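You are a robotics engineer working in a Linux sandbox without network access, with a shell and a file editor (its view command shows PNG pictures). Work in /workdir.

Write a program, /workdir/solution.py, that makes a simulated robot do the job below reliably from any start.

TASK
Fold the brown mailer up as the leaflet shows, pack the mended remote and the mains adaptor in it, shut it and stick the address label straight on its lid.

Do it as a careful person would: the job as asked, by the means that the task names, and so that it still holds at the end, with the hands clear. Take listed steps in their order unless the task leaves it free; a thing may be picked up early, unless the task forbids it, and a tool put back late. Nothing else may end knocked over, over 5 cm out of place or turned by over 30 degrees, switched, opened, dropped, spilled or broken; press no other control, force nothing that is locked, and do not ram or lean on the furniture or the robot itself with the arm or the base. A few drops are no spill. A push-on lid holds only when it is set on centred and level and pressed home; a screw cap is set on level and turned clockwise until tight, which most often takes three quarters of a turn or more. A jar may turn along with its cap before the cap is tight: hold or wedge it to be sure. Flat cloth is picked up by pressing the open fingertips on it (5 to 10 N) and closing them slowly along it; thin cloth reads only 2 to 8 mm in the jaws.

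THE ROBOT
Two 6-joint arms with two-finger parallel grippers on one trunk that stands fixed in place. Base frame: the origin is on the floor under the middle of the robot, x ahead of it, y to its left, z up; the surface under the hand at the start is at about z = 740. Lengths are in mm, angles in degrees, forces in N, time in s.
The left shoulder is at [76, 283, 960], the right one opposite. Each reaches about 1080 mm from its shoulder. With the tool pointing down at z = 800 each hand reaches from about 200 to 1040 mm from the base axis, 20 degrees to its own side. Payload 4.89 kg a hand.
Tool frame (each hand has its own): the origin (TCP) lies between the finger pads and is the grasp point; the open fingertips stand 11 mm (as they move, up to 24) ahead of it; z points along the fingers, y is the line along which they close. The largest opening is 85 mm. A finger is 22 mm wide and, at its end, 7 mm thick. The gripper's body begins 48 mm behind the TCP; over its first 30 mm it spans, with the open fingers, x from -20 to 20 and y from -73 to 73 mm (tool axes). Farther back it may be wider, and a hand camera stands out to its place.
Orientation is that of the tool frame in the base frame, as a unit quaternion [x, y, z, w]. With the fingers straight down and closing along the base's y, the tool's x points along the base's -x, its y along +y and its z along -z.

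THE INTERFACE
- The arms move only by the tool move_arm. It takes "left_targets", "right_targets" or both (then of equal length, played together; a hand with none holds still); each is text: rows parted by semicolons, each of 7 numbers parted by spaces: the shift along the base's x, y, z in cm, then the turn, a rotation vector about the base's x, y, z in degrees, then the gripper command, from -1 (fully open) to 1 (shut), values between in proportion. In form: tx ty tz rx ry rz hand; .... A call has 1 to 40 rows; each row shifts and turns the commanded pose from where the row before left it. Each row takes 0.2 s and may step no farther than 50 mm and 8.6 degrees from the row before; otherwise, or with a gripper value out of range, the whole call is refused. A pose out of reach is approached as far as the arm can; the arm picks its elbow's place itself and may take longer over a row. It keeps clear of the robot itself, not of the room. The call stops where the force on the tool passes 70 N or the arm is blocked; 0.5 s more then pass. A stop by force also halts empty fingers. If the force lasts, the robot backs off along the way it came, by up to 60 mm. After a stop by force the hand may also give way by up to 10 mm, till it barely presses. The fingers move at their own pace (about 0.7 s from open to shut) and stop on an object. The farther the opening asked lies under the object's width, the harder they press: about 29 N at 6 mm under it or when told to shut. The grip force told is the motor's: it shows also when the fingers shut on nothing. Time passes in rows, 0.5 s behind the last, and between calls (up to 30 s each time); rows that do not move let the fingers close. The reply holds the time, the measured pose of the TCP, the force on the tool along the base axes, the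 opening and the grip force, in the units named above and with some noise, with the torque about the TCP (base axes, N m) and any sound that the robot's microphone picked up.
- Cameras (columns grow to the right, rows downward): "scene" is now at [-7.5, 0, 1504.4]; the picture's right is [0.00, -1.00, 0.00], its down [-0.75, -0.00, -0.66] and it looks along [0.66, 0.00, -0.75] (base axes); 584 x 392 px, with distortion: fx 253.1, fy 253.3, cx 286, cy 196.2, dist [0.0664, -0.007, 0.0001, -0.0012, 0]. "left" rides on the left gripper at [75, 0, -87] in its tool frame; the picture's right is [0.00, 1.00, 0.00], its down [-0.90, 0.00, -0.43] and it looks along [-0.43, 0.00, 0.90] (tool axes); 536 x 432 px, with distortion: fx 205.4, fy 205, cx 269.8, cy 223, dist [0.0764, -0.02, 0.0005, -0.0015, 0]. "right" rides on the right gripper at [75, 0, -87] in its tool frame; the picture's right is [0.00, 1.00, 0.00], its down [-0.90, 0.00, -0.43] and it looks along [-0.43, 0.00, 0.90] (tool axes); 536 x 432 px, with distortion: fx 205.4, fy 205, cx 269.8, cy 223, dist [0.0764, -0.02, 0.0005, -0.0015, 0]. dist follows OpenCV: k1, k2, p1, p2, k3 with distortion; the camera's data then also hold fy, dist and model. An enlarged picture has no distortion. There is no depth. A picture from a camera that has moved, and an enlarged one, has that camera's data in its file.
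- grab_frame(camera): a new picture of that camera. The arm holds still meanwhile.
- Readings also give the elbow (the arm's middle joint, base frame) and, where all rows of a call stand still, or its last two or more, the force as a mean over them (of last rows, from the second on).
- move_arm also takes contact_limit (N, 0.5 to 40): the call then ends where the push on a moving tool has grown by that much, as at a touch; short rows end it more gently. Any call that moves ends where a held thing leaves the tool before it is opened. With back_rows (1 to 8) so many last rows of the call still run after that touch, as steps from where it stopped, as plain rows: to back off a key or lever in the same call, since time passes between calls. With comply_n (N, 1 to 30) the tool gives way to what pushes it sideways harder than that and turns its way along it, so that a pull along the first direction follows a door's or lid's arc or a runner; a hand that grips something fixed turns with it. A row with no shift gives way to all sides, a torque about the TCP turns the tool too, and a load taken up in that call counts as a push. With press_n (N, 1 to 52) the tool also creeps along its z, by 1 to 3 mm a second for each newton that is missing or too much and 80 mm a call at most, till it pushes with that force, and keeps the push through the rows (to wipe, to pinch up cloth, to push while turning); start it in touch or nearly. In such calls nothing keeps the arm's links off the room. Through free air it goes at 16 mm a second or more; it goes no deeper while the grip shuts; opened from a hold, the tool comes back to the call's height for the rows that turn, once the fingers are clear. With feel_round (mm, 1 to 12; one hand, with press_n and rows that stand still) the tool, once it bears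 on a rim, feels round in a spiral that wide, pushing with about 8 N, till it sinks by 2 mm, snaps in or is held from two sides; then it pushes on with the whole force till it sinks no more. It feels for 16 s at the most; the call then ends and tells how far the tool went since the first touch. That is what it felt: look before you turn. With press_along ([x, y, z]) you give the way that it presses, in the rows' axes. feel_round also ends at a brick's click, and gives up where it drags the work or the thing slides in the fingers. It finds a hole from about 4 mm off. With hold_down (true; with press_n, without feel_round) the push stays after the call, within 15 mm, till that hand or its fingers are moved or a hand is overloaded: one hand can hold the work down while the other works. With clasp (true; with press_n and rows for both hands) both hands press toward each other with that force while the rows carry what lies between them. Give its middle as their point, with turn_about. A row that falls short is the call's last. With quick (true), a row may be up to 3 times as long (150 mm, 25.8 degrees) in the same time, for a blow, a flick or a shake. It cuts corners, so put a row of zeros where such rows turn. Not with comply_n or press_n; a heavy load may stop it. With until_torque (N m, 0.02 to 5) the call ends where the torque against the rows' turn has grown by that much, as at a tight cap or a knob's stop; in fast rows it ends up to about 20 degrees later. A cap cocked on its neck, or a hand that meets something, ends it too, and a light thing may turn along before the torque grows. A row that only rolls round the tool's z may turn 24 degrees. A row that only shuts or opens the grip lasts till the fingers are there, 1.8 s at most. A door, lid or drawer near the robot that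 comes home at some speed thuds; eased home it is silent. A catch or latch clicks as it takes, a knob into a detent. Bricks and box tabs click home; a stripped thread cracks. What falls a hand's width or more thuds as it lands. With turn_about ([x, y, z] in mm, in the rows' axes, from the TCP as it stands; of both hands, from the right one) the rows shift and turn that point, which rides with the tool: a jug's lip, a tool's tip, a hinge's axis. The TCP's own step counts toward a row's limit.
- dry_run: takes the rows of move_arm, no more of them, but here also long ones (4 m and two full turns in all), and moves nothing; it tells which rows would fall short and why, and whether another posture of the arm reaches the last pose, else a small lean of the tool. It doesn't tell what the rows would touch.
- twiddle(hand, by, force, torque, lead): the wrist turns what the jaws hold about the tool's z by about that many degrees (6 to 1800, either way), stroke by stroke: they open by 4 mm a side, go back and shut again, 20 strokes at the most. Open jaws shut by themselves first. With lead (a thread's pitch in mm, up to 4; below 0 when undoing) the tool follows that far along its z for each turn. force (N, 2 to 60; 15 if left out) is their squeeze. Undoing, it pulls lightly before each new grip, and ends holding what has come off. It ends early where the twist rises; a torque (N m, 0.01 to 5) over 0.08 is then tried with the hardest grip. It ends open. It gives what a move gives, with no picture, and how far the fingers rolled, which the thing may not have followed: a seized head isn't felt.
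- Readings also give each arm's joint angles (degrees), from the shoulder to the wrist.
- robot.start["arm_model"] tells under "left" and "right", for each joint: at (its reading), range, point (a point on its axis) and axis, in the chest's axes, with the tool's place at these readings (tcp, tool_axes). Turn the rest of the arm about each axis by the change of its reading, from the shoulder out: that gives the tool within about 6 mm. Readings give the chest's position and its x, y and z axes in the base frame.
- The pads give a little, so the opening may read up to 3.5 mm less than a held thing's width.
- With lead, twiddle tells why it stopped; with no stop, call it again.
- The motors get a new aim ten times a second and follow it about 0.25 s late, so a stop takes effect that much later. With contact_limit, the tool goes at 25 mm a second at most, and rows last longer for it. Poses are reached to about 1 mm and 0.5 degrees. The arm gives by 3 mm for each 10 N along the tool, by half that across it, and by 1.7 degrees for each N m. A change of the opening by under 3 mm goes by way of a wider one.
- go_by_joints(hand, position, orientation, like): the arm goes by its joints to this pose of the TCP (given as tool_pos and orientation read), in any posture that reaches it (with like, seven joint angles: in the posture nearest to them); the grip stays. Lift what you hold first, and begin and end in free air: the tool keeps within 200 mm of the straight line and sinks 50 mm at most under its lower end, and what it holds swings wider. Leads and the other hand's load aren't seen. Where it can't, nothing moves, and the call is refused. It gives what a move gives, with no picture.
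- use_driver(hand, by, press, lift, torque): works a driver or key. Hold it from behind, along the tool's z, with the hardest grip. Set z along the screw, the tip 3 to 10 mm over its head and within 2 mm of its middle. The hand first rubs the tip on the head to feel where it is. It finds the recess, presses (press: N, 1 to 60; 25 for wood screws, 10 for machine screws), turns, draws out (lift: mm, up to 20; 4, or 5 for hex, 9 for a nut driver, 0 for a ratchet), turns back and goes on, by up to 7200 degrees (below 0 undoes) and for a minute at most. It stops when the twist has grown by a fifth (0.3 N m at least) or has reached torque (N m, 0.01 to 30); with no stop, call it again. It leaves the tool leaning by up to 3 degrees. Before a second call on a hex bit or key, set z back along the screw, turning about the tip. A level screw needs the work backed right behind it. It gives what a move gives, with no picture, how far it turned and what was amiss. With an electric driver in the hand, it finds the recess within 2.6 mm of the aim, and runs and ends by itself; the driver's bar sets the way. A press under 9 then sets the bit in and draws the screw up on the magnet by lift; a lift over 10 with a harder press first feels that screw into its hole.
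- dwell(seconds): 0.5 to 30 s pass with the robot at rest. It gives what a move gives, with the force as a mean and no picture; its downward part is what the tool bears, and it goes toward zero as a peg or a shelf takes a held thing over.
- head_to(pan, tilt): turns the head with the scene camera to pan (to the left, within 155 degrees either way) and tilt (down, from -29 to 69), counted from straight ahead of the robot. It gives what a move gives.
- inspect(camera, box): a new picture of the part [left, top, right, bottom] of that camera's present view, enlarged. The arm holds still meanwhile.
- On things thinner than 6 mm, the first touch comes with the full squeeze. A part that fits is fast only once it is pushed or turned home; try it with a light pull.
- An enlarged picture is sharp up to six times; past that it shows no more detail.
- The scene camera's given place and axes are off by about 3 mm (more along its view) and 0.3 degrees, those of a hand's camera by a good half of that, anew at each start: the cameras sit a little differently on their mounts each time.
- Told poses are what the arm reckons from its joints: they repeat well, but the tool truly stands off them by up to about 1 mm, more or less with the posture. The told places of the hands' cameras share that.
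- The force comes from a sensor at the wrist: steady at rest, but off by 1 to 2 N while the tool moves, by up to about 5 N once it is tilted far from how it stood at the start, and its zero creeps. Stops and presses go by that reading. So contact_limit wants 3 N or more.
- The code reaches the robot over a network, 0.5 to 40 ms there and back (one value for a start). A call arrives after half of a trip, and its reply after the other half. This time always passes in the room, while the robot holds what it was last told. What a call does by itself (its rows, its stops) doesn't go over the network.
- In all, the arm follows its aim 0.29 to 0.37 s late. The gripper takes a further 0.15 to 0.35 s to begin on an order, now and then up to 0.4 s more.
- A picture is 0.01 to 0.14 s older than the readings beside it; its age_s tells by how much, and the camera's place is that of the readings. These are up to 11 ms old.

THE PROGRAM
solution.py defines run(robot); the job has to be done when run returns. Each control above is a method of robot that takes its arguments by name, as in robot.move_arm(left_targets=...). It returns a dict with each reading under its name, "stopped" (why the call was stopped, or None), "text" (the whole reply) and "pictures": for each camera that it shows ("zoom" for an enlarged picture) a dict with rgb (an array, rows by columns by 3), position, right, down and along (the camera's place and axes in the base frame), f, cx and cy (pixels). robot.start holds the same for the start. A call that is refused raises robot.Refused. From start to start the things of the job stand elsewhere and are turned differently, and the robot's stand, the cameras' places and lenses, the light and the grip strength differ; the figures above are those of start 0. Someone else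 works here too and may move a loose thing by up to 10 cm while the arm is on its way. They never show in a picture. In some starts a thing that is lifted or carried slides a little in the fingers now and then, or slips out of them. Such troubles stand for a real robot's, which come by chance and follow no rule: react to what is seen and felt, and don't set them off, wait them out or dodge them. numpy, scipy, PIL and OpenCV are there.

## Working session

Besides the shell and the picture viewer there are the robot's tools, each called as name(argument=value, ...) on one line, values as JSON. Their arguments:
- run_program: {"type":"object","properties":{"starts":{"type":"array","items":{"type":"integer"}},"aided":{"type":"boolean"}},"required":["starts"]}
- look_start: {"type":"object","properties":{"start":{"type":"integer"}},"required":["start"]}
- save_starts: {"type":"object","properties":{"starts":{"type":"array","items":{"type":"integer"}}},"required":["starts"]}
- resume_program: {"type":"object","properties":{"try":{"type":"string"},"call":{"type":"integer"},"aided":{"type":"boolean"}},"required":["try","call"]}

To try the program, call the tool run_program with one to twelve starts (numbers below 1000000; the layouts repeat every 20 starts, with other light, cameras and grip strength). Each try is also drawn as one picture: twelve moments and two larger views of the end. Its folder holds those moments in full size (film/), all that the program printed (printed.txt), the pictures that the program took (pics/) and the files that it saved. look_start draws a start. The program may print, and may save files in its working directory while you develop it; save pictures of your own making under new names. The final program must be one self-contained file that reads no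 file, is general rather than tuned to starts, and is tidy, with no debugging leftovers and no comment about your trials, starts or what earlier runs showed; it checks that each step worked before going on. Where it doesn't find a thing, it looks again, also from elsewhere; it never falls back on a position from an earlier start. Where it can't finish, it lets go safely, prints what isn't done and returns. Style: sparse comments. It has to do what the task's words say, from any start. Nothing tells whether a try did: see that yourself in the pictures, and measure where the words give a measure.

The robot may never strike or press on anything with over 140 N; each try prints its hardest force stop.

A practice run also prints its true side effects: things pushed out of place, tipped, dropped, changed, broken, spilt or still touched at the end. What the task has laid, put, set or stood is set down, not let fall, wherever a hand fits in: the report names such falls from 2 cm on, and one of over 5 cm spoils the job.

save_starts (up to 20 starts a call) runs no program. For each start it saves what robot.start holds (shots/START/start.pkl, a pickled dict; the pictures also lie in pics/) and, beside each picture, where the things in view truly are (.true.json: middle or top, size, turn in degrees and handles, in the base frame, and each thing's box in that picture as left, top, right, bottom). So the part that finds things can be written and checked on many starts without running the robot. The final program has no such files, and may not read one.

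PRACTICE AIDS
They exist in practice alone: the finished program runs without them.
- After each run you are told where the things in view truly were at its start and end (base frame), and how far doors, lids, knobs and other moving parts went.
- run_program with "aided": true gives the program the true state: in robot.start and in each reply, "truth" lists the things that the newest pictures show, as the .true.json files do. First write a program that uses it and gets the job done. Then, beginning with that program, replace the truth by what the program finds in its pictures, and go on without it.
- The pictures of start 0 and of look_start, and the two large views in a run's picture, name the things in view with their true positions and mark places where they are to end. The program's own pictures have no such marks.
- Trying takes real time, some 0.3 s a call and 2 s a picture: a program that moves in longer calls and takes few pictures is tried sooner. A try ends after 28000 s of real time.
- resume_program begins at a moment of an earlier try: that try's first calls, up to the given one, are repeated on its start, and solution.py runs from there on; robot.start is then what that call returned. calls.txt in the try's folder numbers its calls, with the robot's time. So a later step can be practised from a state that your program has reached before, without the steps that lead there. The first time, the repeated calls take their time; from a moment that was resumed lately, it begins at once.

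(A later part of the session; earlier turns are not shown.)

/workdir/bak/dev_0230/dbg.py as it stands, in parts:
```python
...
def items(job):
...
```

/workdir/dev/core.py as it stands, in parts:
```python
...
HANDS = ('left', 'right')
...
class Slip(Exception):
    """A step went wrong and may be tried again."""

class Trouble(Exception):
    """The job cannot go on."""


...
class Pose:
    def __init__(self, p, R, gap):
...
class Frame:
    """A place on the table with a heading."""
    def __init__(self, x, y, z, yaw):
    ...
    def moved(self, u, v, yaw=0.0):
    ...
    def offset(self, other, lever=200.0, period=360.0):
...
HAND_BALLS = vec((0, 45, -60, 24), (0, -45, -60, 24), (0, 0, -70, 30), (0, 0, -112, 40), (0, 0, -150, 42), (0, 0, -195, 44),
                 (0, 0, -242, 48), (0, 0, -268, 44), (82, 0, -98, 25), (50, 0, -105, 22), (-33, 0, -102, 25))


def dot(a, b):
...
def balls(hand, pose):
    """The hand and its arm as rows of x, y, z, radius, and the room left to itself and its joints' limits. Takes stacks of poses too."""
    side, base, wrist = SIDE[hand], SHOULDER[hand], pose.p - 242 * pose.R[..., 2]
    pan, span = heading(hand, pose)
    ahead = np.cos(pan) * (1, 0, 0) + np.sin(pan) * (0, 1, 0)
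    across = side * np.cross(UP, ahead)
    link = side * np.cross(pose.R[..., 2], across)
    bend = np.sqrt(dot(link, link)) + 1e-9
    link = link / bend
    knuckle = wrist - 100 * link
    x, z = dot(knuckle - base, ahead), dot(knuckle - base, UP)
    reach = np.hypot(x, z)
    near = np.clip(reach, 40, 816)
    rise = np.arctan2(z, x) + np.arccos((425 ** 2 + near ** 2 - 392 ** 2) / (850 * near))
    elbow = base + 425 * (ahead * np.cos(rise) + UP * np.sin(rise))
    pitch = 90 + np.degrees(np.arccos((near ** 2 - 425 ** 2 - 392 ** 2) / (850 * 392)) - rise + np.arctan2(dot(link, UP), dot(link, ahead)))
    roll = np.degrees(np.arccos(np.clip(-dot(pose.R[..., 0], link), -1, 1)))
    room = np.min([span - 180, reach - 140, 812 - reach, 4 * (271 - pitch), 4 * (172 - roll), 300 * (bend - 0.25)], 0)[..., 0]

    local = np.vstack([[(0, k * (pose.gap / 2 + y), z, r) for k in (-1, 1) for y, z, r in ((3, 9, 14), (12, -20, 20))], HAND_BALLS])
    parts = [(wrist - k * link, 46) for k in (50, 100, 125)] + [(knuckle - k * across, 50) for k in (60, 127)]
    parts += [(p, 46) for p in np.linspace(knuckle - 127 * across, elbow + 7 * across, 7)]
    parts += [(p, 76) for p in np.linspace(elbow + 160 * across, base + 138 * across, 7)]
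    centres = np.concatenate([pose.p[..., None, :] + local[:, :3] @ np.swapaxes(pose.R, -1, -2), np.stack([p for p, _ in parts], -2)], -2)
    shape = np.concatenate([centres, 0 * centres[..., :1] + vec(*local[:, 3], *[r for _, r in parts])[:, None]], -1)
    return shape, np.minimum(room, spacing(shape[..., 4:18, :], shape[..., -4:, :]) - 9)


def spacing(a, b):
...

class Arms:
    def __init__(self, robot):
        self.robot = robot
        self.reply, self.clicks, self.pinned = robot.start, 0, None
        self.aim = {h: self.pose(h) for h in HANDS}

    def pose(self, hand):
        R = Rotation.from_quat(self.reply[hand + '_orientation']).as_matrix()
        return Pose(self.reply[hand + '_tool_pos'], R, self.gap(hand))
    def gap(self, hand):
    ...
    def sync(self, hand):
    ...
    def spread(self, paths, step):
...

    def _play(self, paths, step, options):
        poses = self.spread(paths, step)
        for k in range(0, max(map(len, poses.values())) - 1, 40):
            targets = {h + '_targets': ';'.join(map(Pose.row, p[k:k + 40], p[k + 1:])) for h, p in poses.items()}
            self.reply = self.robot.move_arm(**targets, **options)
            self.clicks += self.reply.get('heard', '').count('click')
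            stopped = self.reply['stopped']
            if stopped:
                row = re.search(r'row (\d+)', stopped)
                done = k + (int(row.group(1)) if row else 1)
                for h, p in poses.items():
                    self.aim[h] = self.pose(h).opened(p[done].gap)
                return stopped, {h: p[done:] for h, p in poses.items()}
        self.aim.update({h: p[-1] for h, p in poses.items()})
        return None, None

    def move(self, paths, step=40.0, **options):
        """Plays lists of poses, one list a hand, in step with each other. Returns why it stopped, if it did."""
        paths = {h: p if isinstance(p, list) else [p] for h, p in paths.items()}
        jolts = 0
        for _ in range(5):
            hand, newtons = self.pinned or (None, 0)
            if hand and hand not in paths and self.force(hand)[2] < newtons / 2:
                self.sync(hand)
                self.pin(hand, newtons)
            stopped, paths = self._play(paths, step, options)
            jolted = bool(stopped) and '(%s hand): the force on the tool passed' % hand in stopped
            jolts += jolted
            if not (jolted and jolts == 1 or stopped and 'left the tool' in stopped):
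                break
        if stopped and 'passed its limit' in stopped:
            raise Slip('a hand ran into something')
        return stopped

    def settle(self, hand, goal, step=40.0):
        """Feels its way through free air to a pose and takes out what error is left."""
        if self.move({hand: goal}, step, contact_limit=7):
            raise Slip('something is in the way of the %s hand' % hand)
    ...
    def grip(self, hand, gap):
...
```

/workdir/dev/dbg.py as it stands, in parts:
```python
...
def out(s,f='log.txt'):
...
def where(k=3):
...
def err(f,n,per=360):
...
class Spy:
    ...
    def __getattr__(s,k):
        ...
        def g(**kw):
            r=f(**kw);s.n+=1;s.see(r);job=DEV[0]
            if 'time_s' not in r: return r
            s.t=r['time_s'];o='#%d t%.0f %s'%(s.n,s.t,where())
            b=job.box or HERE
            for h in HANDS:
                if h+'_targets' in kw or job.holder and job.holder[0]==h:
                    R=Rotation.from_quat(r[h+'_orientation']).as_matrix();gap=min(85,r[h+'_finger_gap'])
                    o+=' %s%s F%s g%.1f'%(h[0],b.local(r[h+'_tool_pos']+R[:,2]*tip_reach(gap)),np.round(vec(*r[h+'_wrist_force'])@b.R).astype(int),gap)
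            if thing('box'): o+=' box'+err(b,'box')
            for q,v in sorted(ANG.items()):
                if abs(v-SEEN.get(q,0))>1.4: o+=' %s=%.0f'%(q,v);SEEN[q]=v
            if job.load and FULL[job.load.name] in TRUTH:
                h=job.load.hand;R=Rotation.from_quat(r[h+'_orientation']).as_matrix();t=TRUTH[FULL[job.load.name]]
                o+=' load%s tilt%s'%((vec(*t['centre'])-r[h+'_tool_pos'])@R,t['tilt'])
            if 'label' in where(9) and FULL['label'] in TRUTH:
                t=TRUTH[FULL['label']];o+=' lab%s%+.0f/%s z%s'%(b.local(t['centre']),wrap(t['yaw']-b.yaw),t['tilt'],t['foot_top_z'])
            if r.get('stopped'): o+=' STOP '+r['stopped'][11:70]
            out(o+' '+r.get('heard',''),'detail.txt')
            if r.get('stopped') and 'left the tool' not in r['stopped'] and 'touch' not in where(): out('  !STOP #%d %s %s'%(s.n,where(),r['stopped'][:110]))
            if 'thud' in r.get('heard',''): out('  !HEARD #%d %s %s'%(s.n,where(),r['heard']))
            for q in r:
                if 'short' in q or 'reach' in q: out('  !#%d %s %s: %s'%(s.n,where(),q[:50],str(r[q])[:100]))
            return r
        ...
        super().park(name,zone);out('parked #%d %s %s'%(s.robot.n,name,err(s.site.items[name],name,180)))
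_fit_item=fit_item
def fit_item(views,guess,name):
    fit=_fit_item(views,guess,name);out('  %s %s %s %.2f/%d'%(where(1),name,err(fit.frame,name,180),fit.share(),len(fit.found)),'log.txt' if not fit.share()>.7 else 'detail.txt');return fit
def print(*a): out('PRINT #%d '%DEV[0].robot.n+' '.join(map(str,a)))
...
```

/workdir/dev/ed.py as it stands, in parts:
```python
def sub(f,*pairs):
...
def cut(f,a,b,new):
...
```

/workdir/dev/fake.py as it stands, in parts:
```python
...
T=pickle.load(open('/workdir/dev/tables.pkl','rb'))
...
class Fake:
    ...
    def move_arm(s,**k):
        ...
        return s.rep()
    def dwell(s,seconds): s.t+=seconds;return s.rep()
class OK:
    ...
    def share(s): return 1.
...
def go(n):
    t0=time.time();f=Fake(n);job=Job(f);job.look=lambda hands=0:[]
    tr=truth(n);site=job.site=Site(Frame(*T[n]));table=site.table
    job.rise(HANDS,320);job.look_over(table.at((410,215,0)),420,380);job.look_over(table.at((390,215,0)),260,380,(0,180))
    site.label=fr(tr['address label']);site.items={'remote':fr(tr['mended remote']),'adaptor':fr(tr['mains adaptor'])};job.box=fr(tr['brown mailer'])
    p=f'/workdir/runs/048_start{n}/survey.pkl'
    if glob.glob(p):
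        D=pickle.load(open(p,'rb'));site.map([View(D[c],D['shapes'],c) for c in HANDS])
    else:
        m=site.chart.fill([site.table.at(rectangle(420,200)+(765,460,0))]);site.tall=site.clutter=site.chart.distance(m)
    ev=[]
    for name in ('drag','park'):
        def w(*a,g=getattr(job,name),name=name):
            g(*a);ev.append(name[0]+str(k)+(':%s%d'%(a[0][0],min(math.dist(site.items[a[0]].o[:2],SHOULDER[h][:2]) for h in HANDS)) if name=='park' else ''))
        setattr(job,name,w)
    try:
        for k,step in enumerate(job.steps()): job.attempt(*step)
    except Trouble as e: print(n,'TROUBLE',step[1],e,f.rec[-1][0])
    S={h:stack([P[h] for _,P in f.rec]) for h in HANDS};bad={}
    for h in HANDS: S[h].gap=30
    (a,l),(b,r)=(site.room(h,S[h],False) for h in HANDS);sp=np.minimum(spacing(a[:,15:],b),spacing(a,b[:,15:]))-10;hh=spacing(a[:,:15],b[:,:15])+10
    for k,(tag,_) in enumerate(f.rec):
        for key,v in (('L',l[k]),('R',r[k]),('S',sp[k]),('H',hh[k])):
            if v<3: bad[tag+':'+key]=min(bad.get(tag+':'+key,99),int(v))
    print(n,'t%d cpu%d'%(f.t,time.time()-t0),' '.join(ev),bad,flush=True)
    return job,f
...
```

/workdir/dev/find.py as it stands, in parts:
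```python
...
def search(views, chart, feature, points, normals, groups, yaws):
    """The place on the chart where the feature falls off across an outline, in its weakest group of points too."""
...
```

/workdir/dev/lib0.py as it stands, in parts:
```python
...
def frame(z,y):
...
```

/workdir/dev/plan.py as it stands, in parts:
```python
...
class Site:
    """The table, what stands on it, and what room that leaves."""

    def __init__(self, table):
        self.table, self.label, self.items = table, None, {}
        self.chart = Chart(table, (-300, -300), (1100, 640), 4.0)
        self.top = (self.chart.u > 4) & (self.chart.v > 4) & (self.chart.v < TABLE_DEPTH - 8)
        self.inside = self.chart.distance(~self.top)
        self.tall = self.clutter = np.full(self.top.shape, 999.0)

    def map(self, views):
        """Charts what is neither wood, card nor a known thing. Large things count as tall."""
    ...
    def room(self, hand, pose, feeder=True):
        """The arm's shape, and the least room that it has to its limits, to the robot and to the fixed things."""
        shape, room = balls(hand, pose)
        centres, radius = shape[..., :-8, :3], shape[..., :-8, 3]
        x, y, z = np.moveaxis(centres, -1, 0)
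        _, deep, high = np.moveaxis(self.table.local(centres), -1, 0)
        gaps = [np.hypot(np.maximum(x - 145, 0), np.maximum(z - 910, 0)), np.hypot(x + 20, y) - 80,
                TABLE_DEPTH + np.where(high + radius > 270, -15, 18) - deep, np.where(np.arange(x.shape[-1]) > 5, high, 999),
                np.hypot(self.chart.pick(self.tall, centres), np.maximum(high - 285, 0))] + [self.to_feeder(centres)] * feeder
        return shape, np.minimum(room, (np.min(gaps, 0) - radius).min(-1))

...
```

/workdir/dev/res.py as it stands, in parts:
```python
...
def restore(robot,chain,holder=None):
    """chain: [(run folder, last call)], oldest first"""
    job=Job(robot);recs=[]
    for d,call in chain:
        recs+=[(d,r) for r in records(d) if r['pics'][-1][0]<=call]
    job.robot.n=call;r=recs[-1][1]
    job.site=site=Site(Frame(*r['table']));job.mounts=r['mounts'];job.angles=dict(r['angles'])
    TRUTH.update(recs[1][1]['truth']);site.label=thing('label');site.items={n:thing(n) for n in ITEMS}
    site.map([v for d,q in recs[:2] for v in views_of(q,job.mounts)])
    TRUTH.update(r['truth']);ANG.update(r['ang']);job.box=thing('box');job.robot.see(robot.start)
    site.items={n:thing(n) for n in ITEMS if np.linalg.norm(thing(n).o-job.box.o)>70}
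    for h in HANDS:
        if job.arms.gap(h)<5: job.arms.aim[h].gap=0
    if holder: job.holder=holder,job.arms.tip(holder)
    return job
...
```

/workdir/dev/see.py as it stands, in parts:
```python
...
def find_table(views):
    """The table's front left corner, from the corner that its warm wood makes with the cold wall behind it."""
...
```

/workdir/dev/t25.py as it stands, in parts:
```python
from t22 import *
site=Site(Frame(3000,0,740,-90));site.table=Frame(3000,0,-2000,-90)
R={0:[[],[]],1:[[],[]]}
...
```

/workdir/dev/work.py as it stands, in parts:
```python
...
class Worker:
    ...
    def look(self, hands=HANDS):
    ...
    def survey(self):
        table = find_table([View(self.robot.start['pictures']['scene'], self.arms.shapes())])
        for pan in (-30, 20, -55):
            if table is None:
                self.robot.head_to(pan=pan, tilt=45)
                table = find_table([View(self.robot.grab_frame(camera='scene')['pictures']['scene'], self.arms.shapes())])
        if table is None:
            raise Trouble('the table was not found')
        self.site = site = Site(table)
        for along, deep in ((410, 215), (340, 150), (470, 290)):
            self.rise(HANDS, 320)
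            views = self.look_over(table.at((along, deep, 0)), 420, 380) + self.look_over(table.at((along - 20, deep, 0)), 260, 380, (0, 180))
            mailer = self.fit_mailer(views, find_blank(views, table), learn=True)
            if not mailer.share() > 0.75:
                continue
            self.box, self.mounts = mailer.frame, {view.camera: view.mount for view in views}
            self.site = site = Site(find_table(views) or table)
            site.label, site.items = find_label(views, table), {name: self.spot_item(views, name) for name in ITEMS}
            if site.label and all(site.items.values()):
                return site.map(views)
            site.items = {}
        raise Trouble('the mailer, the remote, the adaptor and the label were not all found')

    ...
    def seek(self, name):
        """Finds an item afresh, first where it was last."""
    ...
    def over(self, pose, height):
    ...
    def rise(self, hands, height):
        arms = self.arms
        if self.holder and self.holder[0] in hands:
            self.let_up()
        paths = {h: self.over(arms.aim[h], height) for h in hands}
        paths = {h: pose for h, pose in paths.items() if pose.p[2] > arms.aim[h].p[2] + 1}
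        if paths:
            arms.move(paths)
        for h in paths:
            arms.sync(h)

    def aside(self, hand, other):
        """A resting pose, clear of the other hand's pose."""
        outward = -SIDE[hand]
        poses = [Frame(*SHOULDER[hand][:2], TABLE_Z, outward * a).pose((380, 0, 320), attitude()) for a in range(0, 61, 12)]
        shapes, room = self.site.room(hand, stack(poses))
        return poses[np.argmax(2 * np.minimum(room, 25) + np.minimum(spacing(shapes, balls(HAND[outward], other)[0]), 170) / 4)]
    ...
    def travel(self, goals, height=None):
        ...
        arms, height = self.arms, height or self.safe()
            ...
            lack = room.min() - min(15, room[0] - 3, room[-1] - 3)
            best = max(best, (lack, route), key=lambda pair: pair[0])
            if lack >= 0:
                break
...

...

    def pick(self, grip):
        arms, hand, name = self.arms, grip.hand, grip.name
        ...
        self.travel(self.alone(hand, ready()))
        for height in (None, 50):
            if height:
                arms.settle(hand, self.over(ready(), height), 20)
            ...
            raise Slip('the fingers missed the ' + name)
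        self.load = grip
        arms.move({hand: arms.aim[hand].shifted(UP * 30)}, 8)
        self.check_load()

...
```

```bash
cd /workdir/runs; grep -h JUMP 06[2-8]*/log.txt | grep -v 'label' | grep -v 'set_down\|pack/overview\|check_load' | sed -E 's/\.0//g' | cut -c1-140
```

```text
 JUMP #31 pick/settle/see mains adaptor [760, 282, 751]->[802, 332, 751] yaw -24->-25
 JUMP #408 let_go/grip/see mains adaptor [563, 43, 764]->[561, 43, 754] yaw 175->175
 JUMP #451 let_go/grip/see mains adaptor [544, 61, 764]->[542, 61, 754] yaw 174->174
 JUMP #311 withdraw/rise/see brown mailer [507, -262, 741]->[541, -274, 742] yaw -109->-114
 JUMP #571 let_go/grip/see mains adaptor [443, -206, 764]->[442, -205, 754] yaw 119->119
 JUMP #435 let_go/grip/see mains adaptor [502, 75, 764]->[501, 75, 754] yaw 13->13
 JUMP #493 let_go/grip/see mains adaptor [554, 65, 765]->[553, 66, 754] yaw -14->-15
 JUMP #492 let_go/grip/see mains adaptor [543, 108, 765]->[542, 108, 754] yaw -14->-15
 JUMP #515 let_go/grip/see mains adaptor [536, 69, 764]->[535, 69, 754] yaw 175->175
 JUMP #403 withdraw/rise/see brown mailer [571, 39, 741]->[572, 28, 741] yaw -90->-89
 JUMP #491 let_go/grip/see mains adaptor [558, 30, 765]->[557, 30, 754] yaw 0->0
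 JUMP #486 let_go/grip/see mains adaptor [569, 43, 764]->[568, 44, 754] yaw 164->164
 JUMP #457 let_go/grip/see mains adaptor [498, -9, 764]->[497, -9, 754] yaw 23->24
 JUMP #539 pick/settle/see mended remote [269, -145, 748]->[265, -115, 748] yaw -45->-46
 JUMP #619 let_go/grip/see mains adaptor [416, -220, 764]->[415, -219, 754] yaw 121->121
 JUMP #471 let_go/grip/see mains adaptor [504, -69, 764]->[503, -70, 754] yaw 26->27
 JUMP #579 let_go/grip/see mains adaptor [431, -213, 764]->[430, -212, 754] yaw 121->121
 JUMP #13 pick/settle/see mended remote [547, 298, 748]->[577, 304, 748] yaw -6->-9
 JUMP #462 let_go/grip/see mains adaptor [559, 34, 764]->[557, 35, 754] yaw -4->-2
 JUMP #422 let_go/grip/see mains adaptor [537, -46, 764]->[536, -47, 754] yaw 34->34
 JUMP #399 let_go/grip/see mains adaptor [502, 73, 765]->[501, 72, 754] yaw -165->-164
 JUMP #406 let_go/grip/see mains adaptor [494, -15, 764]->[493, -16, 754] yaw 21->21
 JUMP #584 let_go/grip/see mains adaptor [436, -206, 765]->[435, -205, 754] yaw 119->119
 JUMP #433 pick/settle/see mended remote [945, -190, 748]->[1009, -234, 748] yaw 165->164
 JUMP #434 pick/settle/see mended remote [1009, -234, 748]->[1024, -244, 748] yaw 164->162
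 JUMP #430 let_go/grip/see mains adaptor [543, -25, 763]->[542, -26, 754] yaw 34->34
 JUMP #512 let_go/grip/see mains adaptor [548, 108, 764]->[548, 109, 754] yaw -16->-16
 JUMP #558 let_go/grip/see mains adaptor [522, 134, 764]->[520, 134, 754] yaw 165->165
 JUMP #404 let_go/grip/see mains adaptor [549, 42, 764]->[548, 42, 754] yaw 175->176
 JUMP #497 let_go/grip/see mains adaptor [524, 130, 764]->[523, 131, 754] yaw -14->-14
 JUMP #478 let_go/grip/see mains adaptor [513, -78, 764]->[512, -79, 754] yaw 25->25
 JUMP #13 pick/settle/see mended remote [281, -109, 748]->[356, -94, 748] yaw 95->96
 JUMP #45 let_go/grip/see mended remote [285, -418, 848]->[285, -418, 751] yaw 38->37
 JUMP #568 let_go/grip/see mains adaptor [420, -230, 764]->[420, -229, 754] yaw 119->119
 JUMP #531 let_go/grip/see mains adaptor [557, 43, 764]->[556, 43, 754] yaw -5->-5
 JUMP #513 let_go/grip/see mains adaptor [511, 63, 764]->[510, 62, 754] yaw -165->-165
 JUMP #452 pick/settle/see mains adaptor [650, 386, 751]->[616, 426, 751] yaw -73->-73
 JUMP #453 pick/settle/see mains adaptor [616, 426, 751]->[588, 460, 751] yaw -73->-78
 JUMP #484 let_go/grip/see mains adaptor [546, 62, 764]->[544, 62, 754] yaw 168->168
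 JUMP #13 pick/settle/see mended remote [278, -122, 748]->[319, -159, 748] yaw 44->44
 JUMP #546 let_go/grip/see mains adaptor [450, -213, 764]->[449, -212, 754] yaw -61->-61
 JUMP #30 pick/settle/see mains adaptor [621, -112, 751]->[564, -81, 751] yaw 135->138
 JUMP #553 let_go/grip/see mains adaptor [550, -38, 763]->[548, -39, 754] yaw -163->-163
 JUMP #447 let_go/grip/see mains adaptor [540, 70, 764]->[539, 70, 754] yaw 174->174
```

```bash
cd /workdir/dev; python3 - <<'E'
from ed import *
sub('core.py',"reach - 140,","reach - 155,",
"spacing(shape[..., 4:18, :], shape[..., -4:, :]) - 9)","spacing(shape[..., :18, :], shape[..., -4:, :]) - 7)",
'''class Trouble(Exception):''','''class Balk(Slip):
    """An arm could not take a pose."""


class Trouble(Exception):''',
"        self.aim = {h: self.pose(h) for h in HANDS}\n","        self.aim, self.balked = {h: self.pose(h) for h in HANDS}, {h: [] for h in HANDS}\n",
'''    def _play(self, paths, step, options):''','''    def can(self, paths):
        """Whether the robot itself finds the paths within its reach."""
        poses = {h: [p[k] for k in np.linspace(0, len(p) - 1, min(len(p), 41), dtype=int)] for h, p in self.spread(paths, 40.0).items()}
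        return 'fall short' not in self.robot.dry_run(**targets(poses))['text']

    def _play(self, paths, step, options):''',
'''            targets = {h + '_targets': ';'.join(map(Pose.row, p[k:k + 40], p[k + 1:])) for h, p in poses.items()}
            self.reply = self.robot.move_arm(**targets, **options)
''','''            self.reply = self.robot.move_arm(**targets({h: p[k:k + 41] for h, p in poses.items()}), **options)
''',
"            stopped = self.reply['stopped']\n","            stopped = self.reply['stopped'] or ' '.join('%s %s' % item for item in self.reply.items() if 'out of reach' in item[0])\n",
'''        if stopped and 'passed its limit' in stopped:
            raise Slip('a hand ran into something')
''','''        if stopped and 'passed its limit' in stopped:
            raise Slip('a hand ran into something')
        if stopped and re.search('out of reach|blocked', stopped):
            for h in paths:
                self.balked[h] += [balls(h, self.pose(h))[0][WRIST, :3]] * (h + ' hand' in stopped)
            raise Balk('an arm could not get there')
''',
'''class Arms:''','''def targets(poses):
    return {hand + '_targets': ';'.join(map(Pose.row, path, path[1:])) for hand, path in poses.items()}


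class Arms:''',
"(82, 0, -98, 25), (50, 0, -105, 22), (-33, 0, -102, 25))\n","(82, 0, -98, 25), (50, 0, -105, 22), (-33, 0, -102, 25))\nWRIST = 10\n")
sub('plan.py',"    def __init__(self, table):\n        self.table, self.label, self.items = table, None, {}","    def __init__(self, table, balked):\n        self.table, self.balked, self.label, self.items = table, balked, None, {}",
'''        shape, room = balls(hand, pose)
        centres''','''        shape, room = balls(hand, pose)
        for wrist in self.balked[hand]:
            room = np.minimum(room, np.maximum(np.linalg.norm(shape[..., WRIST, :3] - wrist, axis=-1) - 20, 0))
        centres''')
sub('work.py',"site = Site(table)","site = Site(table, self.arms.balked)","site = Site(find_table(views) or table)","site = Site(find_table(views) or table, self.arms.balked)",
'''        if paths:
            arms.move(paths)
        for h in paths:
            arms.sync(h)
''','''        try:
            if paths:
                arms.move(paths)
        except Balk:
            for h, pose in paths.items():
                with contextlib.suppress(Balk):
                    arms.move({h: pose})
        for h in paths:
            arms.sync(h)
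''',
'''            best = max(best, (lack, route), key=lambda pair: pair[0])
''','''            if lack > best[0] and not arms.can(route):
                lack = min(lack, 0) - 25
            best = max(best, (lack, route), key=lambda pair: pair[0])
''')
cut('work.py',"        for height in (None, 50):\n","        self.load = grip\n",'''        for height in (None, 50, 50, 50):
            if height:
                arms.settle(hand, self.over(ready(), height), 20)
            fit = self.refit(hand, name)
            if fit.share() < 0.6:
                self.seek(name)
                raise Slip('the %s is not where it was' % name)
            last, self.site.items[name] = self.site.items[name], fit.frame
            if height and fit.frame.offset(last, 50) < 5:
                break
        arms.settle(hand, self.over(ready(), 40))
        arms.settle(hand, ready(), 8)
        arms.grip(hand, 0)
        fit = self.refit(hand, name)
        if abs(arms.gap(hand) - grip.width) > 5 or fit.share() > 0.6 and fit.frame.offset(self.site.items[name], 0) > 8:
            raise Slip('the fingers missed the middle of the ' + name)
''')
sub('work.py','''    def pick(self, grip):''','''    def refit(self, hand, name):
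        """Fits an item from close by, also as if it had slid along its length."""
        views, last = self.look([hand]), self.site.items[name]
        return max((fit_item(views, last.moved(0, v), name) for v in sorted(range(-75, 76, 15), key=abs)), key=lambda fit: fit.found.sum())

    def pick(self, grip):''')
sub('fake.py',"    def dwell(","    def dry_run(s,**k):\n        assert all(0<len(v.split(';'))<=40 for v in k.values());return {'text':'ok'}\n    def dwell(","Site(Frame(*T[n]))","Site(Frame(*T[n]),job.arms.balked)",
"raise Slip\\(.*","raise (Slip|Balk)\\(.*")
sub('res.py',"Site(Frame(*r['table']))","Site(Frame(*r['table']),job.arms.balked)")
sub('dbg.py','''_fit_item=fit_item
def fit_item(views,guess,name):
    fit=_fit_item(views,guess,name);out(''','''    def refit(s,hand,name):
        fit=super().refit(hand,name);out('  refit #%d %s g%d %s %.2f/%d'%(s.robot.n,name,s.arms.gap(hand),err(fit.frame,name,180),fit.share(),len(fit.found)));return fit
_fit_item=fit_item
def fit_item(views,guess,name):
    fit=_fit_item(views,guess,name)
    if 'refit' not in where(9): out(''',
"            if 'time_s' not in r: return r\n","            if k=='dry_run' and 'fall short' in r['text']: out('  dry #%d %s %s'%(s.n,where(),r['text'][:130]))\n            if k=='dry_run' or 'time_s' not in r: return r\n")
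E
cat ed.py; sed -n '/def pick/,/def check_load/p' work.py; sed -i 's/Site(Frame(3000,0,740,-90))/Site(Frame(3000,0,740,-90),{"left":[],"right":[]})/' t25.py; python3 t25.py | sed "s/the arm would meet the robot's body//" | head -2
(python3 fake.py 3 9 > f1.txt 2>&1 &  python3 fake.py 12 13 > f2.txt 2>&1; wait); cat f1.txt f2.txt
```

```text
def sub(f,*pairs):
    s=open(f).read()
    for a,b in zip(pairs[::2],pairs[1::2]):
        assert s.count(a)==1,(f,a,s.count(a));s=s.replace(a,b)
    open(f,'w').write(s)
def cut(f,a,b,new):
    s=open(f).read();i=s.index(a);j=s.index(b,i) if b else len(s);open(f,'w').write(s[:i]+new+s[j:])
    def pick(self, grip):
        arms, hand, name = self.arms, grip.hand, grip.name
        ready = lambda: self.grasps(grip, [self.site.items[name]])[1][0].opened(grip.width + 24)
        self.travel(self.alone(hand, ready()))
        for height in (None, 50, 50, 50):
            if height:
                arms.settle(hand, self.over(ready(), height), 20)
            fit = self.refit(hand, name)
            if fit.share() < 0.6:
                self.seek(name)
                raise Slip('the %s is not where it was' % name)
            last, self.site.items[name] = self.site.items[name], fit.frame
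            if height and fit.frame.offset(last, 50) < 5:
                break
        arms.settle(hand, self.over(ready(), 40))
        arms.settle(hand, ready(), 8)
        arms.grip(hand, 0)
        fit = self.refit(hand, name)
        if abs(arms.gap(hand) - grip.width) > 5 or fit.share() > 0.6 and fit.frame.offset(self.site.items[name], 0) > 8:
            raise Slip('the fingers missed the middle of the ' + name)
        self.load = grip
        arms.move({hand: arms.aim[hand].shifted(UP * 30)}, 8)
        self.check_load()

    def check_load(self):
0 bad top [21. 21. 10. 10.  9.  8.  6.  6.  6.  4.] median -8.0 good pct [-24. -18.  -5.]
1 bad top [ 8.  3. -1. -3. -4. -4. -4. -5. -5. -8.] median -18.0 good pct [-42. -35. -25.]
3 t1386 cpu63 p0:r330 p0:a621 d0 d0 d3 d3 d3 d5 d7 {}
9 t1390 cpu66 p0:r309 p0:a381 d0 d3 d3 d3 d3 d5 d7 {}
12 t1398 cpu69 p0:r311 p0:a414 d0 d3 d3 d3 d3 d3 d5 d7 {}
13 t1363 cpu75 p0:r421 p0:a334 d0 d3 d3 d3 d3 d6 d7 {}
```

```bash
cd /workdir/dev; python3 - <<'E'
from ed import *
sub('work.py',"            if fit.share() < 0.6:\n                self.seek(name)","            if not fit.share() > 0.6:\n                self.seek(name)")
E
(python3 fake.py 0 > f1.txt 2>&1 &  python3 fake.py 6 > f2.txt 2>&1; wait); cat f1.txt f2.txt; mkdir -p ../bak/dev_run070; cp core.py see.py find.py plan.py work.py job.py dbg.py res.py ../bak/dev_run070/; ./mk.sh dbg
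```

```text
0 t1224 cpu53 p0:r577 p0:a747 d0 d7 {}
6 t1255 cpu59 p0:r578 p0:a741 d0 d0 d6 {'rise:L': -16}
1722 ../solution.py
```

run_program(starts=[43,49,53,72,63,69,46,48,50,51], aided=true)

```text
start 43: the program ran to its end; ended at 42 s after 15 calls; force stops 0; side effects: none; picture: runs/070_start43/film.png
truly, at the start (base frame, mm): brown mailer middle [406.0, -357.0, 741.0], turned -128.0 degrees; mended remote middle [281.0, -109.0, 748.0], turned 95.0 degrees; brown mailer inside top [409.0, -359.0, 743.0], turned -128.0 degrees; mains adaptor middle [654.0, -196.0, 751.0], turned 176.0 degrees; address label middle [394.0, -762.0, 815.0], turned -55.0 degrees; brown mailer right back ear middle [402.0, -510.0, 741.0], turned to 0.0 degrees (shut 90.0, open 0.0); brown mailer left inner wall middle [531.0, -195.0, 741.0], turned to 0.0 degrees (shut 90.0, open 0.0); brown mailer right lid wing middle [481.0, -558.0, 741.0], turned to 0.0 degrees (shut 90.0, open 0.0); brown mailer left front ear middle [410.0, -204.0, 741.0], turned to -0.0 degrees (shut 90.0, open 0.0); label feeder middle [425.0, -741.0, 777.0], turned -55.0 degrees; brown mailer left wall top middle [509.0, -223.0, 741.0], turned to 0.0 degrees (shut 90.0, open 0.0); brown mailer left outer wall middle [487.0, -251.0, 741.0], turned to -0.0 degrees (shut 90.0, open 0.0); brown mailer right wall top middle [303.0, -491.0, 741.0], turned to 0.0 degrees (shut 90.0, open 0.0); brown mailer right outer wall middle [325.0, -463.0, 741.0], turned to -0.0 degrees (shut 90.0, open 0.0); brown mailer right inner wall middle [281.0, -519.0, 741.0], turned to 0.0 degrees (shut 90.0, open 0.0); brown mailer back wall middle [479.0, -413.0, 741.0], turned to -0.0 degrees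 (shut 90.0, open 0.0)
truly, at the end (base frame, mm): brown mailer middle [406.0, -357.0, 741.0], turned -128.0 degrees; mended remote middle [281.0, -109.0, 748.0], turned 95.0 degrees; brown mailer inside top [409.0, -359.0, 743.0], turned -128.0 degrees; mains adaptor middle [654.0, -196.0, 751.0], turned 176.0 degrees; address label middle [394.0, -762.0, 815.0], turned -55.0 degrees; brown mailer left front ear middle [410.0, -204.0, 741.0], turned to -0.0 degrees (shut 90.0, open 0.0); brown mailer front wall middle [334.0, -301.0, 741.0], turned to 0.0 degrees (shut 90.0, open 0.0); brown mailer left outer wall middle [487.0, -251.0, 741.0], turned to -0.0 degrees (shut 90.0, open 0.0); brown mailer left wall top middle [509.0, -223.0, 741.0], turned to 0.0 degrees (shut 90.0, open 0.0); brown mailer left inner wall middle [531.0, -195.0, 741.0], turned to 0.0 degrees (shut 90.0, open 0.0); brown mailer right front ear middle [259.0, -400.0, 741.0], turned to -0.0 degrees (shut 90.0, open 0.0); brown mailer left back ear middle [553.0, -314.0, 741.0], turned to 0.0 degrees (shut 90.0, open 0.0); brown mailer right outer wall middle [325.0, -463.0, 741.0], turned to -0.0 degrees (shut 90.0, open 0.0); brown mailer back wall middle [479.0, -413.0, 741.0], turned to -0.0 degrees (shut 90.0, open 0.0); brown mailer right wall top middle [303.0, -491.0, 741.0], turned to 0.0 degrees (shut 90.0, open 0.0); brown mailer right inner wall middle [281.0, -519.0, 741.0], turned to 0.0 degrees (shut 90.0, open 0.0)
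truly, parts that move: brown mailer right back ear turns from 90 (shut) to 0 (open) degrees: 0 at the start, 0 to 0 on the way, 0 at the end; brown mailer left inner wall turns from 90 (shut) to 0 (open) degrees: 0 at the start, 0 to 0 on the way, 0 at the end; brown mailer right lid wing turns from 90 (shut) to 0 (open) degrees: 0 at the start, 0 to 0 on the way, 0 at the end; brown mailer left front ear turns from 90 (shut) to 0 (open) degrees: -0 at the start, -0 to -0 on the way, -0 at the end; brown mailer left wall top turns from 90 (shut) to 0 (open) degrees: 0 at the start, 0 to 0 on the way, 0 at the end; brown mailer left outer wall turns from 90 (shut) to 0 (open) degrees: -0 at the start, -0 to -0 on the way, -0 at the end; brown mailer right wall top turns from 90 (shut) to 0 (open) degrees: 0 at the start, 0 to 0 on the way, 0 at the end; brown mailer right outer wall turns from 90 (shut) to 0 (open) degrees: -0 at the start, -0 to -0 on the way, -0 at the end

start 49: the program ran to its end; ended at 42 s after 15 calls; force stops 0; side effects: none; picture: runs/070_start49/film.png
truly, at the start (base frame, mm): brown mailer middle [434.0, -466.0, 741.0], turned -73.0 degrees; mended remote middle [278.0, -122.0, 748.0], turned 44.0 degrees; brown mailer inside top [438.0, -465.0, 743.0], turned -73.0 degrees; mains adaptor middle [435.0, -133.0, 751.0], turned 104.0 degrees; address label middle [450.0, -798.0, 815.0], turned -75.0 degrees; brown mailer right back ear middle [557.0, -557.0, 741.0], turned to 0.0 degrees (shut 90.0, open 0.0); brown mailer right outer wall middle [474.0, -594.0, 741.0], turned to -0.0 degrees (shut 90.0, open 0.0); brown mailer right wall top middle [485.0, -628.0, 741.0], turned to 0.0 degrees (shut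 90.0, open 0.0); brown mailer right inner wall middle [495.0, -661.0, 741.0], turned to 0.0 degrees (shut 90.0, open 0.0); brown mailer right lid wing middle [642.0, -520.0, 741.0], turned to 0.0 degrees (shut 90.0, open 0.0); brown mailer back wall middle [522.0, -439.0, 741.0], turned to -0.0 degrees (shut 90.0, open 0.0); brown mailer right front ear middle [385.0, -611.0, 741.0], turned to -0.0 degrees (shut 90.0, open 0.0); label feeder middle [485.0, -789.0, 777.0], turned -75.0 degrees; brown mailer lid middle [608.0, -412.0, 741.0], turned to -0.0 degrees (shut 90.0, open 0.0); brown mailer front wall middle [347.0, -493.0, 741.0], turned to 0.0 degrees (shut 90.0, open 0.0); brown mailer left inner wall middle [373.0, -271.0, 741.0], turned to 0.0 degrees (shut 90.0, open 0.0)
truly, at the end (base frame, mm): brown mailer middle [434.0, -466.0, 741.0], turned -73.0 degrees; mended remote middle [278.0, -122.0, 748.0], turned 44.0 degrees; brown mailer inside top [438.0, -465.0, 743.0], turned -73.0 degrees; mains adaptor middle [435.0, -133.0, 751.0], turned 104.0 degrees; address label middle [450.0, -798.0, 815.0], turned -75.0 degrees; brown mailer left inner wall middle [373.0, -271.0, 741.0], turned to 0.0 degrees (shut 90.0, open 0.0); brown mailer left wall top middle [384.0, -304.0, 741.0], turned to 0.0 degrees (shut 90.0, open 0.0); brown mailer left outer wall middle [395.0, -339.0, 741.0], turned to -0.0 degrees (shut 90.0, open 0.0); brown mailer left front ear middle [311.0, -375.0, 741.0], turned to -0.0 degrees (shut 90.0, open 0.0); brown mailer left back ear middle [483.0, -321.0, 741.0], turned to 0.0 degrees (shut 90.0, open 0.0); brown mailer left lid wing middle [574.0, -303.0, 741.0], turned to 0.0 degrees (shut 90.0, open 0.0); mast saddle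 middle [305.0, -930.0, 748.0], turned 0.0 degrees; label feeder middle [485.0, -789.0, 777.0], turned -75.0 degrees; brown mailer front wall middle [347.0, -493.0, 741.0], turned to 0.0 degrees (shut 90.0, open 0.0); brown mailer right front ear middle [385.0, -611.0, 741.0], turned to -0.0 degrees (shut 90.0, open 0.0); brown mailer back wall middle [522.0, -439.0, 741.0], turned to -0.0 degrees (shut 90.0, open 0.0)
truly, parts that move: brown mailer right back ear turns from 90 (shut) to 0 (open) degrees: 0 at the start, 0 to 0 on the way, 0 at the end; brown mailer right outer wall turns from 90 (shut) to 0 (open) degrees: -0 at the start, -0 to -0 on the way, -0 at the end; brown mailer right wall top turns from 90 (shut) to 0 (open) degrees: 0 at the start, 0 to 0 on the way, 0 at the end; brown mailer right inner wall turns from 90 (shut) to 0 (open) degrees: 0 at the start, 0 to 0 on the way, 0 at the end; brown mailer right lid wing turns from 90 (shut) to 0 (open) degrees: 0 at the start, 0 to 0 on the way, 0 at the end; brown mailer back wall turns from 90 (shut) to 0 (open) degrees: -0 at the start, -0 to -0 on the way, -0 at the end; brown mailer right front ear turns from 90 (shut) to 0 (open) degrees: -0 at the start, -0 to -0 on the way, -0 at the end; brown mailer lid turns from 90 (shut) to 0 (open) degrees: -0 at the start, -0 to -0 on the way, -0 at the end

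start 53: the program ran to its end; ended at 44 s after 15 calls; force stops 0; side effects: none; picture: runs/070_start53/film.png
truly, at the start (base frame, mm): brown mailer middle [363.0, -378.0, 741.0], turned -59.0 degrees; mended remote middle [424.0, -71.0, 748.0], turned -133.0 degrees; brown mailer inside top [367.0, -375.0, 743.0], turned -59.0 degrees; mains adaptor middle [621.0, -112.0, 751.0], turned 135.0 degrees; address label middle [431.0, -730.0, 815.0], turned -55.0 degrees; brown mailer right front ear middle [350.0, -530.0, 741.0], turned to -0.0 degrees (shut 90.0, open 0.0); brown mailer right outer wall middle [432.0, -492.0, 741.0], turned to -0.0 degrees (shut 90.0, open 0.0); brown mailer right wall top middle [451.0, -522.0, 741.0], turned to 0.0 degrees (shut 90.0, open 0.0); brown mailer right inner wall middle [469.0, -553.0, 741.0], turned to 0.0 degrees (shut 90.0, open 0.0); brown mailer front wall middle [285.0, -425.0, 741.0], turned to 0.0 degrees (shut 90.0, open 0.0); brown mailer right back ear middle [504.0, -437.0, 741.0], turned to 0.0 degrees (shut 90.0, open 0.0); brown mailer left lid wing middle [460.0, -186.0, 741.0], turned to 0.0 degrees (shut 90.0, open 0.0); label feeder middle [461.0, -709.0, 777.0], turned -55.0 degrees; brown mailer back wall middle [442.0, -330.0, 741.0], turned to -0.0 degrees (shut 90.0, open 0.0); brown mailer tuck flap middle [592.0, -239.0, 741.0], turned to -0.0 degrees (shut 90.0, open 0.0); brown mailer right lid wing middle [578.0, -381.0, 741.0], turned to 0.0 degrees (shut 90.0, open 0.0)
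truly, at the end (base frame, mm): brown mailer middle [363.0, -378.0, 741.0], turned -59.0 degrees; mended remote middle [424.0, -71.0, 748.0], turned -133.0 degrees; brown mailer inside top [367.0, -375.0, 743.0], turned -59.0 degrees; mains adaptor middle [621.0, -112.0, 751.0], turned 135.0 degrees; address label middle [431.0, -730.0, 815.0], turned -55.0 degrees; brown mailer left lid wing middle [460.0, -186.0, 741.0], turned to 0.0 degrees (shut 90.0, open 0.0); brown mailer left back ear middle [376.0, -225.0, 741.0], turned to 0.0 degrees (shut 90.0, open 0.0); brown mailer left inner wall middle [257.0, -202.0, 741.0], turned to 0.0 degrees (shut 90.0, open 0.0); brown mailer left wall top middle [276.0, -233.0, 741.0], turned to 0.0 degrees (shut 90.0, open 0.0); brown mailer lid middle [518.0, -284.0, 741.0], turned to -0.0 degrees (shut 90.0, open 0.0); brown mailer left outer wall middle [294.0, -263.0, 741.0], turned to -0.0 degrees (shut 90.0, open 0.0); brown mailer tuck flap middle [592.0, -239.0, 741.0], turned to -0.0 degrees (shut 90.0, open 0.0); brown mailer back wall middle [442.0, -330.0, 741.0], turned to -0.0 degrees (shut 90.0, open 0.0); brown mailer left front ear middle [222.0, -318.0, 741.0], turned to -0.0 degrees (shut 90.0, open 0.0); brown mailer right lid wing middle [578.0, -381.0, 741.0], turned to 0.0 degrees (shut 90.0, open 0.0); brown mailer right back ear middle [504.0, -437.0, 741.0], turned to 0.0 degrees (shut 90.0, open 0.0)
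truly, parts that move: brown mailer right front ear turns from 90 (shut) to 0 (open) degrees: -0 at the start, -0 to -0 on the way, -0 at the end; brown mailer right outer wall turns from 90 (shut) to 0 (open) degrees: -0 at the start, -0 to -0 on the way, -0 at the end; brown mailer right wall top turns from 90 (shut) to 0 (open) degrees: 0 at the start, 0 to 0 on the way, 0 at the end; brown mailer right inner wall turns from 90 (shut) to 0 (open) degrees: 0 at the start, 0 to 0 on the way, 0 at the end; brown mailer front wall turns from 90 (shut) to 0 (open) degrees: 0 at the start, 0 to 0 on the way, 0 at the end; brown mailer right back ear turns from 90 (shut) to 0 (open) degrees: 0 at the start, 0 to 0 on the way, 0 at the end; brown mailer left lid wing turns from 90 (shut) to 0 (open) degrees: 0 at the start, 0 to 0 on the way, 0 at the end; brown mailer back wall turns from 90 (shut) to 0 (open) degrees: -0 at the start, -0 to -0 on the way, -0 at the end

start 72: the program ran to its end; ended at 43 s after 15 calls; force stops 0; side effects: none; picture: runs/070_start72/film.png
truly, at the start (base frame, mm): brown mailer middle [386.0, -367.0, 741.0], turned -58.0 degrees; mended remote middle [326.0, -78.0, 748.0], turned -120.0 degrees; brown mailer inside top [389.0, -365.0, 743.0], turned -58.0 degrees; mains adaptor middle [548.0, -78.0, 751.0], turned 77.0 degrees; address label middle [438.0, -739.0, 815.0], turned -87.0 degrees; brown mailer right front ear middle [375.0, -520.0, 741.0], turned to -0.0 degrees (shut 90.0, open 0.0); brown mailer right outer wall middle [457.0, -480.0, 741.0], turned to -0.0 degrees (shut 90.0, open 0.0); brown mailer right wall top middle [476.0, -510.0, 741.0], turned to 0.0 degrees (shut 90.0, open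 0.0); brown mailer left lid wing middle [479.0, -174.0, 741.0], turned to 0.0 degrees (shut 90.0, open 0.0); brown mailer right inner wall middle [495.0, -540.0, 741.0], turned to 0.0 degrees (shut 90.0, open 0.0); brown mailer tuck flap middle [612.0, -224.0, 741.0], turned to -0.0 degrees (shut 90.0, open 0.0); brown mailer right back ear middle [528.0, -424.0, 741.0], turned to 0.0 degrees (shut 90.0, open 0.0); brown mailer front wall middle [308.0, -415.0, 741.0], turned to 0.0 degrees (shut 90.0, open 0.0); label feeder middle [475.0, -737.0, 777.0], turned -87.0 degrees; brown mailer lid middle [539.0, -270.0, 741.0], turned to -0.0 degrees (shut 90.0, open 0.0); brown mailer left back ear middle [396.0, -214.0, 741.0], turned to 0.0 degrees (shut 90.0, open 0.0)
truly, at the end (base frame, mm): brown mailer middle [386.0, -367.0, 741.0], turned -58.0 degrees; mended remote middle [326.0, -78.0, 748.0], turned -120.0 degrees; brown mailer inside top [389.0, -365.0, 743.0], turned -58.0 degrees; mains adaptor middle [548.0, -78.0, 751.0], turned 77.0 degrees; address label middle [438.0, -739.0, 815.0], turned -87.0 degrees; brown mailer left inner wall middle [277.0, -194.0, 741.0], turned to 0.0 degrees (shut 90.0, open 0.0); brown mailer left wall top middle [295.0, -223.0, 741.0], turned to 0.0 degrees (shut 90.0, open 0.0); brown mailer left back ear middle [396.0, -214.0, 741.0], turned to 0.0 degrees (shut 90.0, open 0.0); brown mailer left outer wall middle [315.0, -254.0, 741.0], turned to -0.0 degrees (shut 90.0, open 0.0); brown mailer left lid wing middle [479.0, -174.0, 741.0], turned to 0.0 degrees (shut 90.0, open 0.0); brown mailer left front ear middle [243.0, -310.0, 741.0], turned to -0.0 degrees (shut 90.0, open 0.0); brown mailer back wall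 middle [463.0, -318.0, 741.0], turned to -0.0 degrees (shut 90.0, open 0.0); brown mailer lid middle [539.0, -270.0, 741.0], turned to -0.0 degrees (shut 90.0, open 0.0); brown mailer tuck flap middle [612.0, -224.0, 741.0], turned to -0.0 degrees (shut 90.0, open 0.0); brown mailer front wall middle [308.0, -415.0, 741.0], turned to 0.0 degrees (shut 90.0, open 0.0); brown mailer right lid wing middle [600.0, -366.0, 741.0], turned to 0.0 degrees (shut 90.0, open 0.0)
truly, parts that move: brown mailer right front ear turns from 90 (shut) to 0 (open) degrees: -0 at the start, -0 to -0 on the way, -0 at the end; brown mailer right outer wall turns from 90 (shut) to 0 (open) degrees: -0 at the start, -0 to -0 on the way, -0 at the end; brown mailer right wall top turns from 90 (shut) to 0 (open) degrees: 0 at the start, 0 to 0 on the way, 0 at the end; brown mailer left lid wing turns from 90 (shut) to 0 (open) degrees: 0 at the start, 0 to 0 on the way, 0 at the end; brown mailer right inner wall turns from 90 (shut) to 0 (open) degrees: 0 at the start, 0 to 0 on the way, 0 at the end; brown mailer tuck flap turns from 90 (shut) to 0 (open) degrees: -0 at the start, -0 to -0 on the way, -0 at the end; brown mailer right back ear turns from 90 (shut) to 0 (open) degrees: 0 at the start, 0 to 0 on the way, 0 at the end; brown mailer front wall turns from 90 (shut) to 0 (open) degrees: 0 at the start, 0 to 0 on the way, 0 at the end

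start 63: the program ran to its end; ended at 42 s after 15 calls; force stops 0; side effects: none; picture: runs/070_start63/film.png
truly, at the start (base frame, mm): brown mailer middle [406.0, -357.0, 741.0], turned -128.0 degrees; mended remote middle [282.0, -109.0, 748.0], turned 95.0 degrees; brown mailer inside top [409.0, -359.0, 743.0], turned -128.0 degrees; mains adaptor middle [654.0, -195.0, 751.0], turned 176.0 degrees; address label middle [394.0, -762.0, 815.0], turned -55.0 degrees; brown mailer right back ear middle [402.0, -510.0, 741.0], turned to 0.0 degrees (shut 90.0, open 0.0); brown mailer right lid wing middle [481.0, -558.0, 741.0], turned to 0.0 degrees (shut 90.0, open 0.0); brown mailer back wall middle [479.0, -413.0, 741.0], turned to -0.0 degrees (shut 90.0, open 0.0); brown mailer lid middle [550.0, -467.0, 741.0], turned to -0.0 degrees (shut 90.0, open 0.0); brown mailer right outer wall middle [325.0, -463.0, 741.0], turned to -0.0 degrees (shut 90.0, open 0.0); brown mailer right wall top middle [303.0, -491.0, 741.0], turned to 0.0 degrees (shut 90.0, open 0.0); brown mailer right inner wall middle [281.0, -519.0, 741.0], turned to 0.0 degrees (shut 90.0, open 0.0); brown mailer tuck flap middle [618.0, -520.0, 741.0], turned to -0.0 degrees (shut 90.0, open 0.0); label feeder middle [425.0, -741.0, 777.0], turned -55.0 degrees; brown mailer right front ear middle [259.0, -400.0, 741.0], turned to -0.0 degrees (shut 90.0, open 0.0); brown mailer left lid wing middle [620.0, -378.0, 741.0], turned to 0.0 degrees (shut 90.0, open 0.0)
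truly, at the end (base frame, mm): brown mailer middle [406.0, -357.0, 741.0], turned -128.0 degrees; mended remote middle [282.0, -109.0, 748.0], turned 95.0 degrees; brown mailer inside top [409.0, -359.0, 743.0], turned -128.0 degrees; mains adaptor middle [654.0, -195.0, 751.0], turned 176.0 degrees; address label middle [394.0, -762.0, 815.0], turned -55.0 degrees; brown mailer left front ear middle [410.0, -204.0, 741.0], turned to -0.0 degrees (shut 90.0, open 0.0); brown mailer front wall middle [334.0, -301.0, 741.0], turned to 0.0 degrees (shut 90.0, open 0.0); brown mailer left outer wall middle [487.0, -251.0, 741.0], turned to -0.0 degrees (shut 90.0, open 0.0); brown mailer left wall top middle [509.0, -223.0, 741.0], turned to 0.0 degrees (shut 90.0, open 0.0); brown mailer left inner wall middle [531.0, -195.0, 741.0], turned to 0.0 degrees (shut 90.0, open 0.0); brown mailer right front ear middle [259.0, -400.0, 741.0], turned to -0.0 degrees (shut 90.0, open 0.0); brown mailer left back ear middle [553.0, -314.0, 741.0], turned to 0.0 degrees (shut 90.0, open 0.0); brown mailer right outer wall middle [325.0, -463.0, 741.0], turned to -0.0 degrees (shut 90.0, open 0.0); brown mailer back wall middle [479.0, -413.0, 741.0], turned to -0.0 degrees (shut 90.0, open 0.0); brown mailer right wall top middle [303.0, -491.0, 741.0], turned to 0.0 degrees (shut 90.0, open 0.0); brown mailer right inner wall middle [281.0, -519.0, 741.0], turned to 0.0 degrees (shut 90.0, open 0.0)
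truly, parts that move: brown mailer right back ear turns from 90 (shut) to 0 (open) degrees: 0 at the start, 0 to 0 on the way, 0 at the end; brown mailer right lid wing turns from 90 (shut) to 0 (open) degrees: 0 at the start, 0 to 0 on the way, 0 at the end; brown mailer back wall turns from 90 (shut) to 0 (open) degrees: -0 at the start, -0 to -0 on the way, -0 at the end; brown mailer lid turns from 90 (shut) to 0 (open) degrees: -0 at the start, -0 to -0 on the way, -0 at the end; brown mailer right outer wall turns from 90 (shut) to 0 (open) degrees: -0 at the start, -0 to -0 on the way, -0 at the end; brown mailer right wall top turns from 90 (shut) to 0 (open) degrees: 0 at the start, 0 to 0 on the way, 0 at the end; brown mailer right inner wall turns from 90 (shut) to 0 (open) degrees: 0 at the start, 0 to 0 on the way, 0 at the end; brown mailer tuck flap turns from 90 (shut) to 0 (open) degrees: -0 at the start, -0 to -0 on the way, -0 at the end

start 69: the program ran to its end; ended at 43 s after 15 calls; force stops 0; side effects: none; picture: runs/070_start69/film.png
truly, at the start (base frame, mm): brown mailer middle [434.0, -466.0, 741.0], turned -73.0 degrees; mended remote middle [278.0, -122.0, 748.0], turned 44.0 degrees; brown mailer inside top [438.0, -465.0, 743.0], turned -73.0 degrees; mains adaptor middle [435.0, -133.0, 751.0], turned 104.0 degrees; address label middle [450.0, -798.0, 815.0], turned -75.0 degrees; brown mailer right front ear middle [385.0, -611.0, 741.0], turned to -0.0 degrees (shut 90.0, open 0.0); brown mailer right outer wall middle [474.0, -593.0, 741.0], turned to -0.0 degrees (shut 90.0, open 0.0); brown mailer right wall top middle [485.0, -628.0, 741.0], turned to 0.0 degrees (shut 90.0, open 0.0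); brown mailer front wall middle [347.0, -493.0, 741.0], turned to 0.0 degrees (shut 90.0, open 0.0); brown mailer right inner wall middle [496.0, -661.0, 741.0], turned to 0.0 degrees (shut 90.0, open 0.0); brown mailer left inner wall middle [373.0, -271.0, 741.0], turned to 0.0 degrees (shut 90.0, open 0.0); brown mailer right back ear middle [557.0, -557.0, 741.0], turned to 0.0 degrees (shut 90.0, open 0.0); label feeder middle [486.0, -788.0, 777.0], turned -75.0 degrees; brown mailer left wall top middle [384.0, -304.0, 741.0], turned to 0.0 degrees (shut 90.0, open 0.0); brown mailer left back ear middle [484.0, -321.0, 741.0], turned to 0.0 degrees (shut 90.0, open 0.0); brown mailer left lid wing middle [574.0, -303.0, 741.0], turned to 0.0 degrees (shut 90.0, open 0.0)
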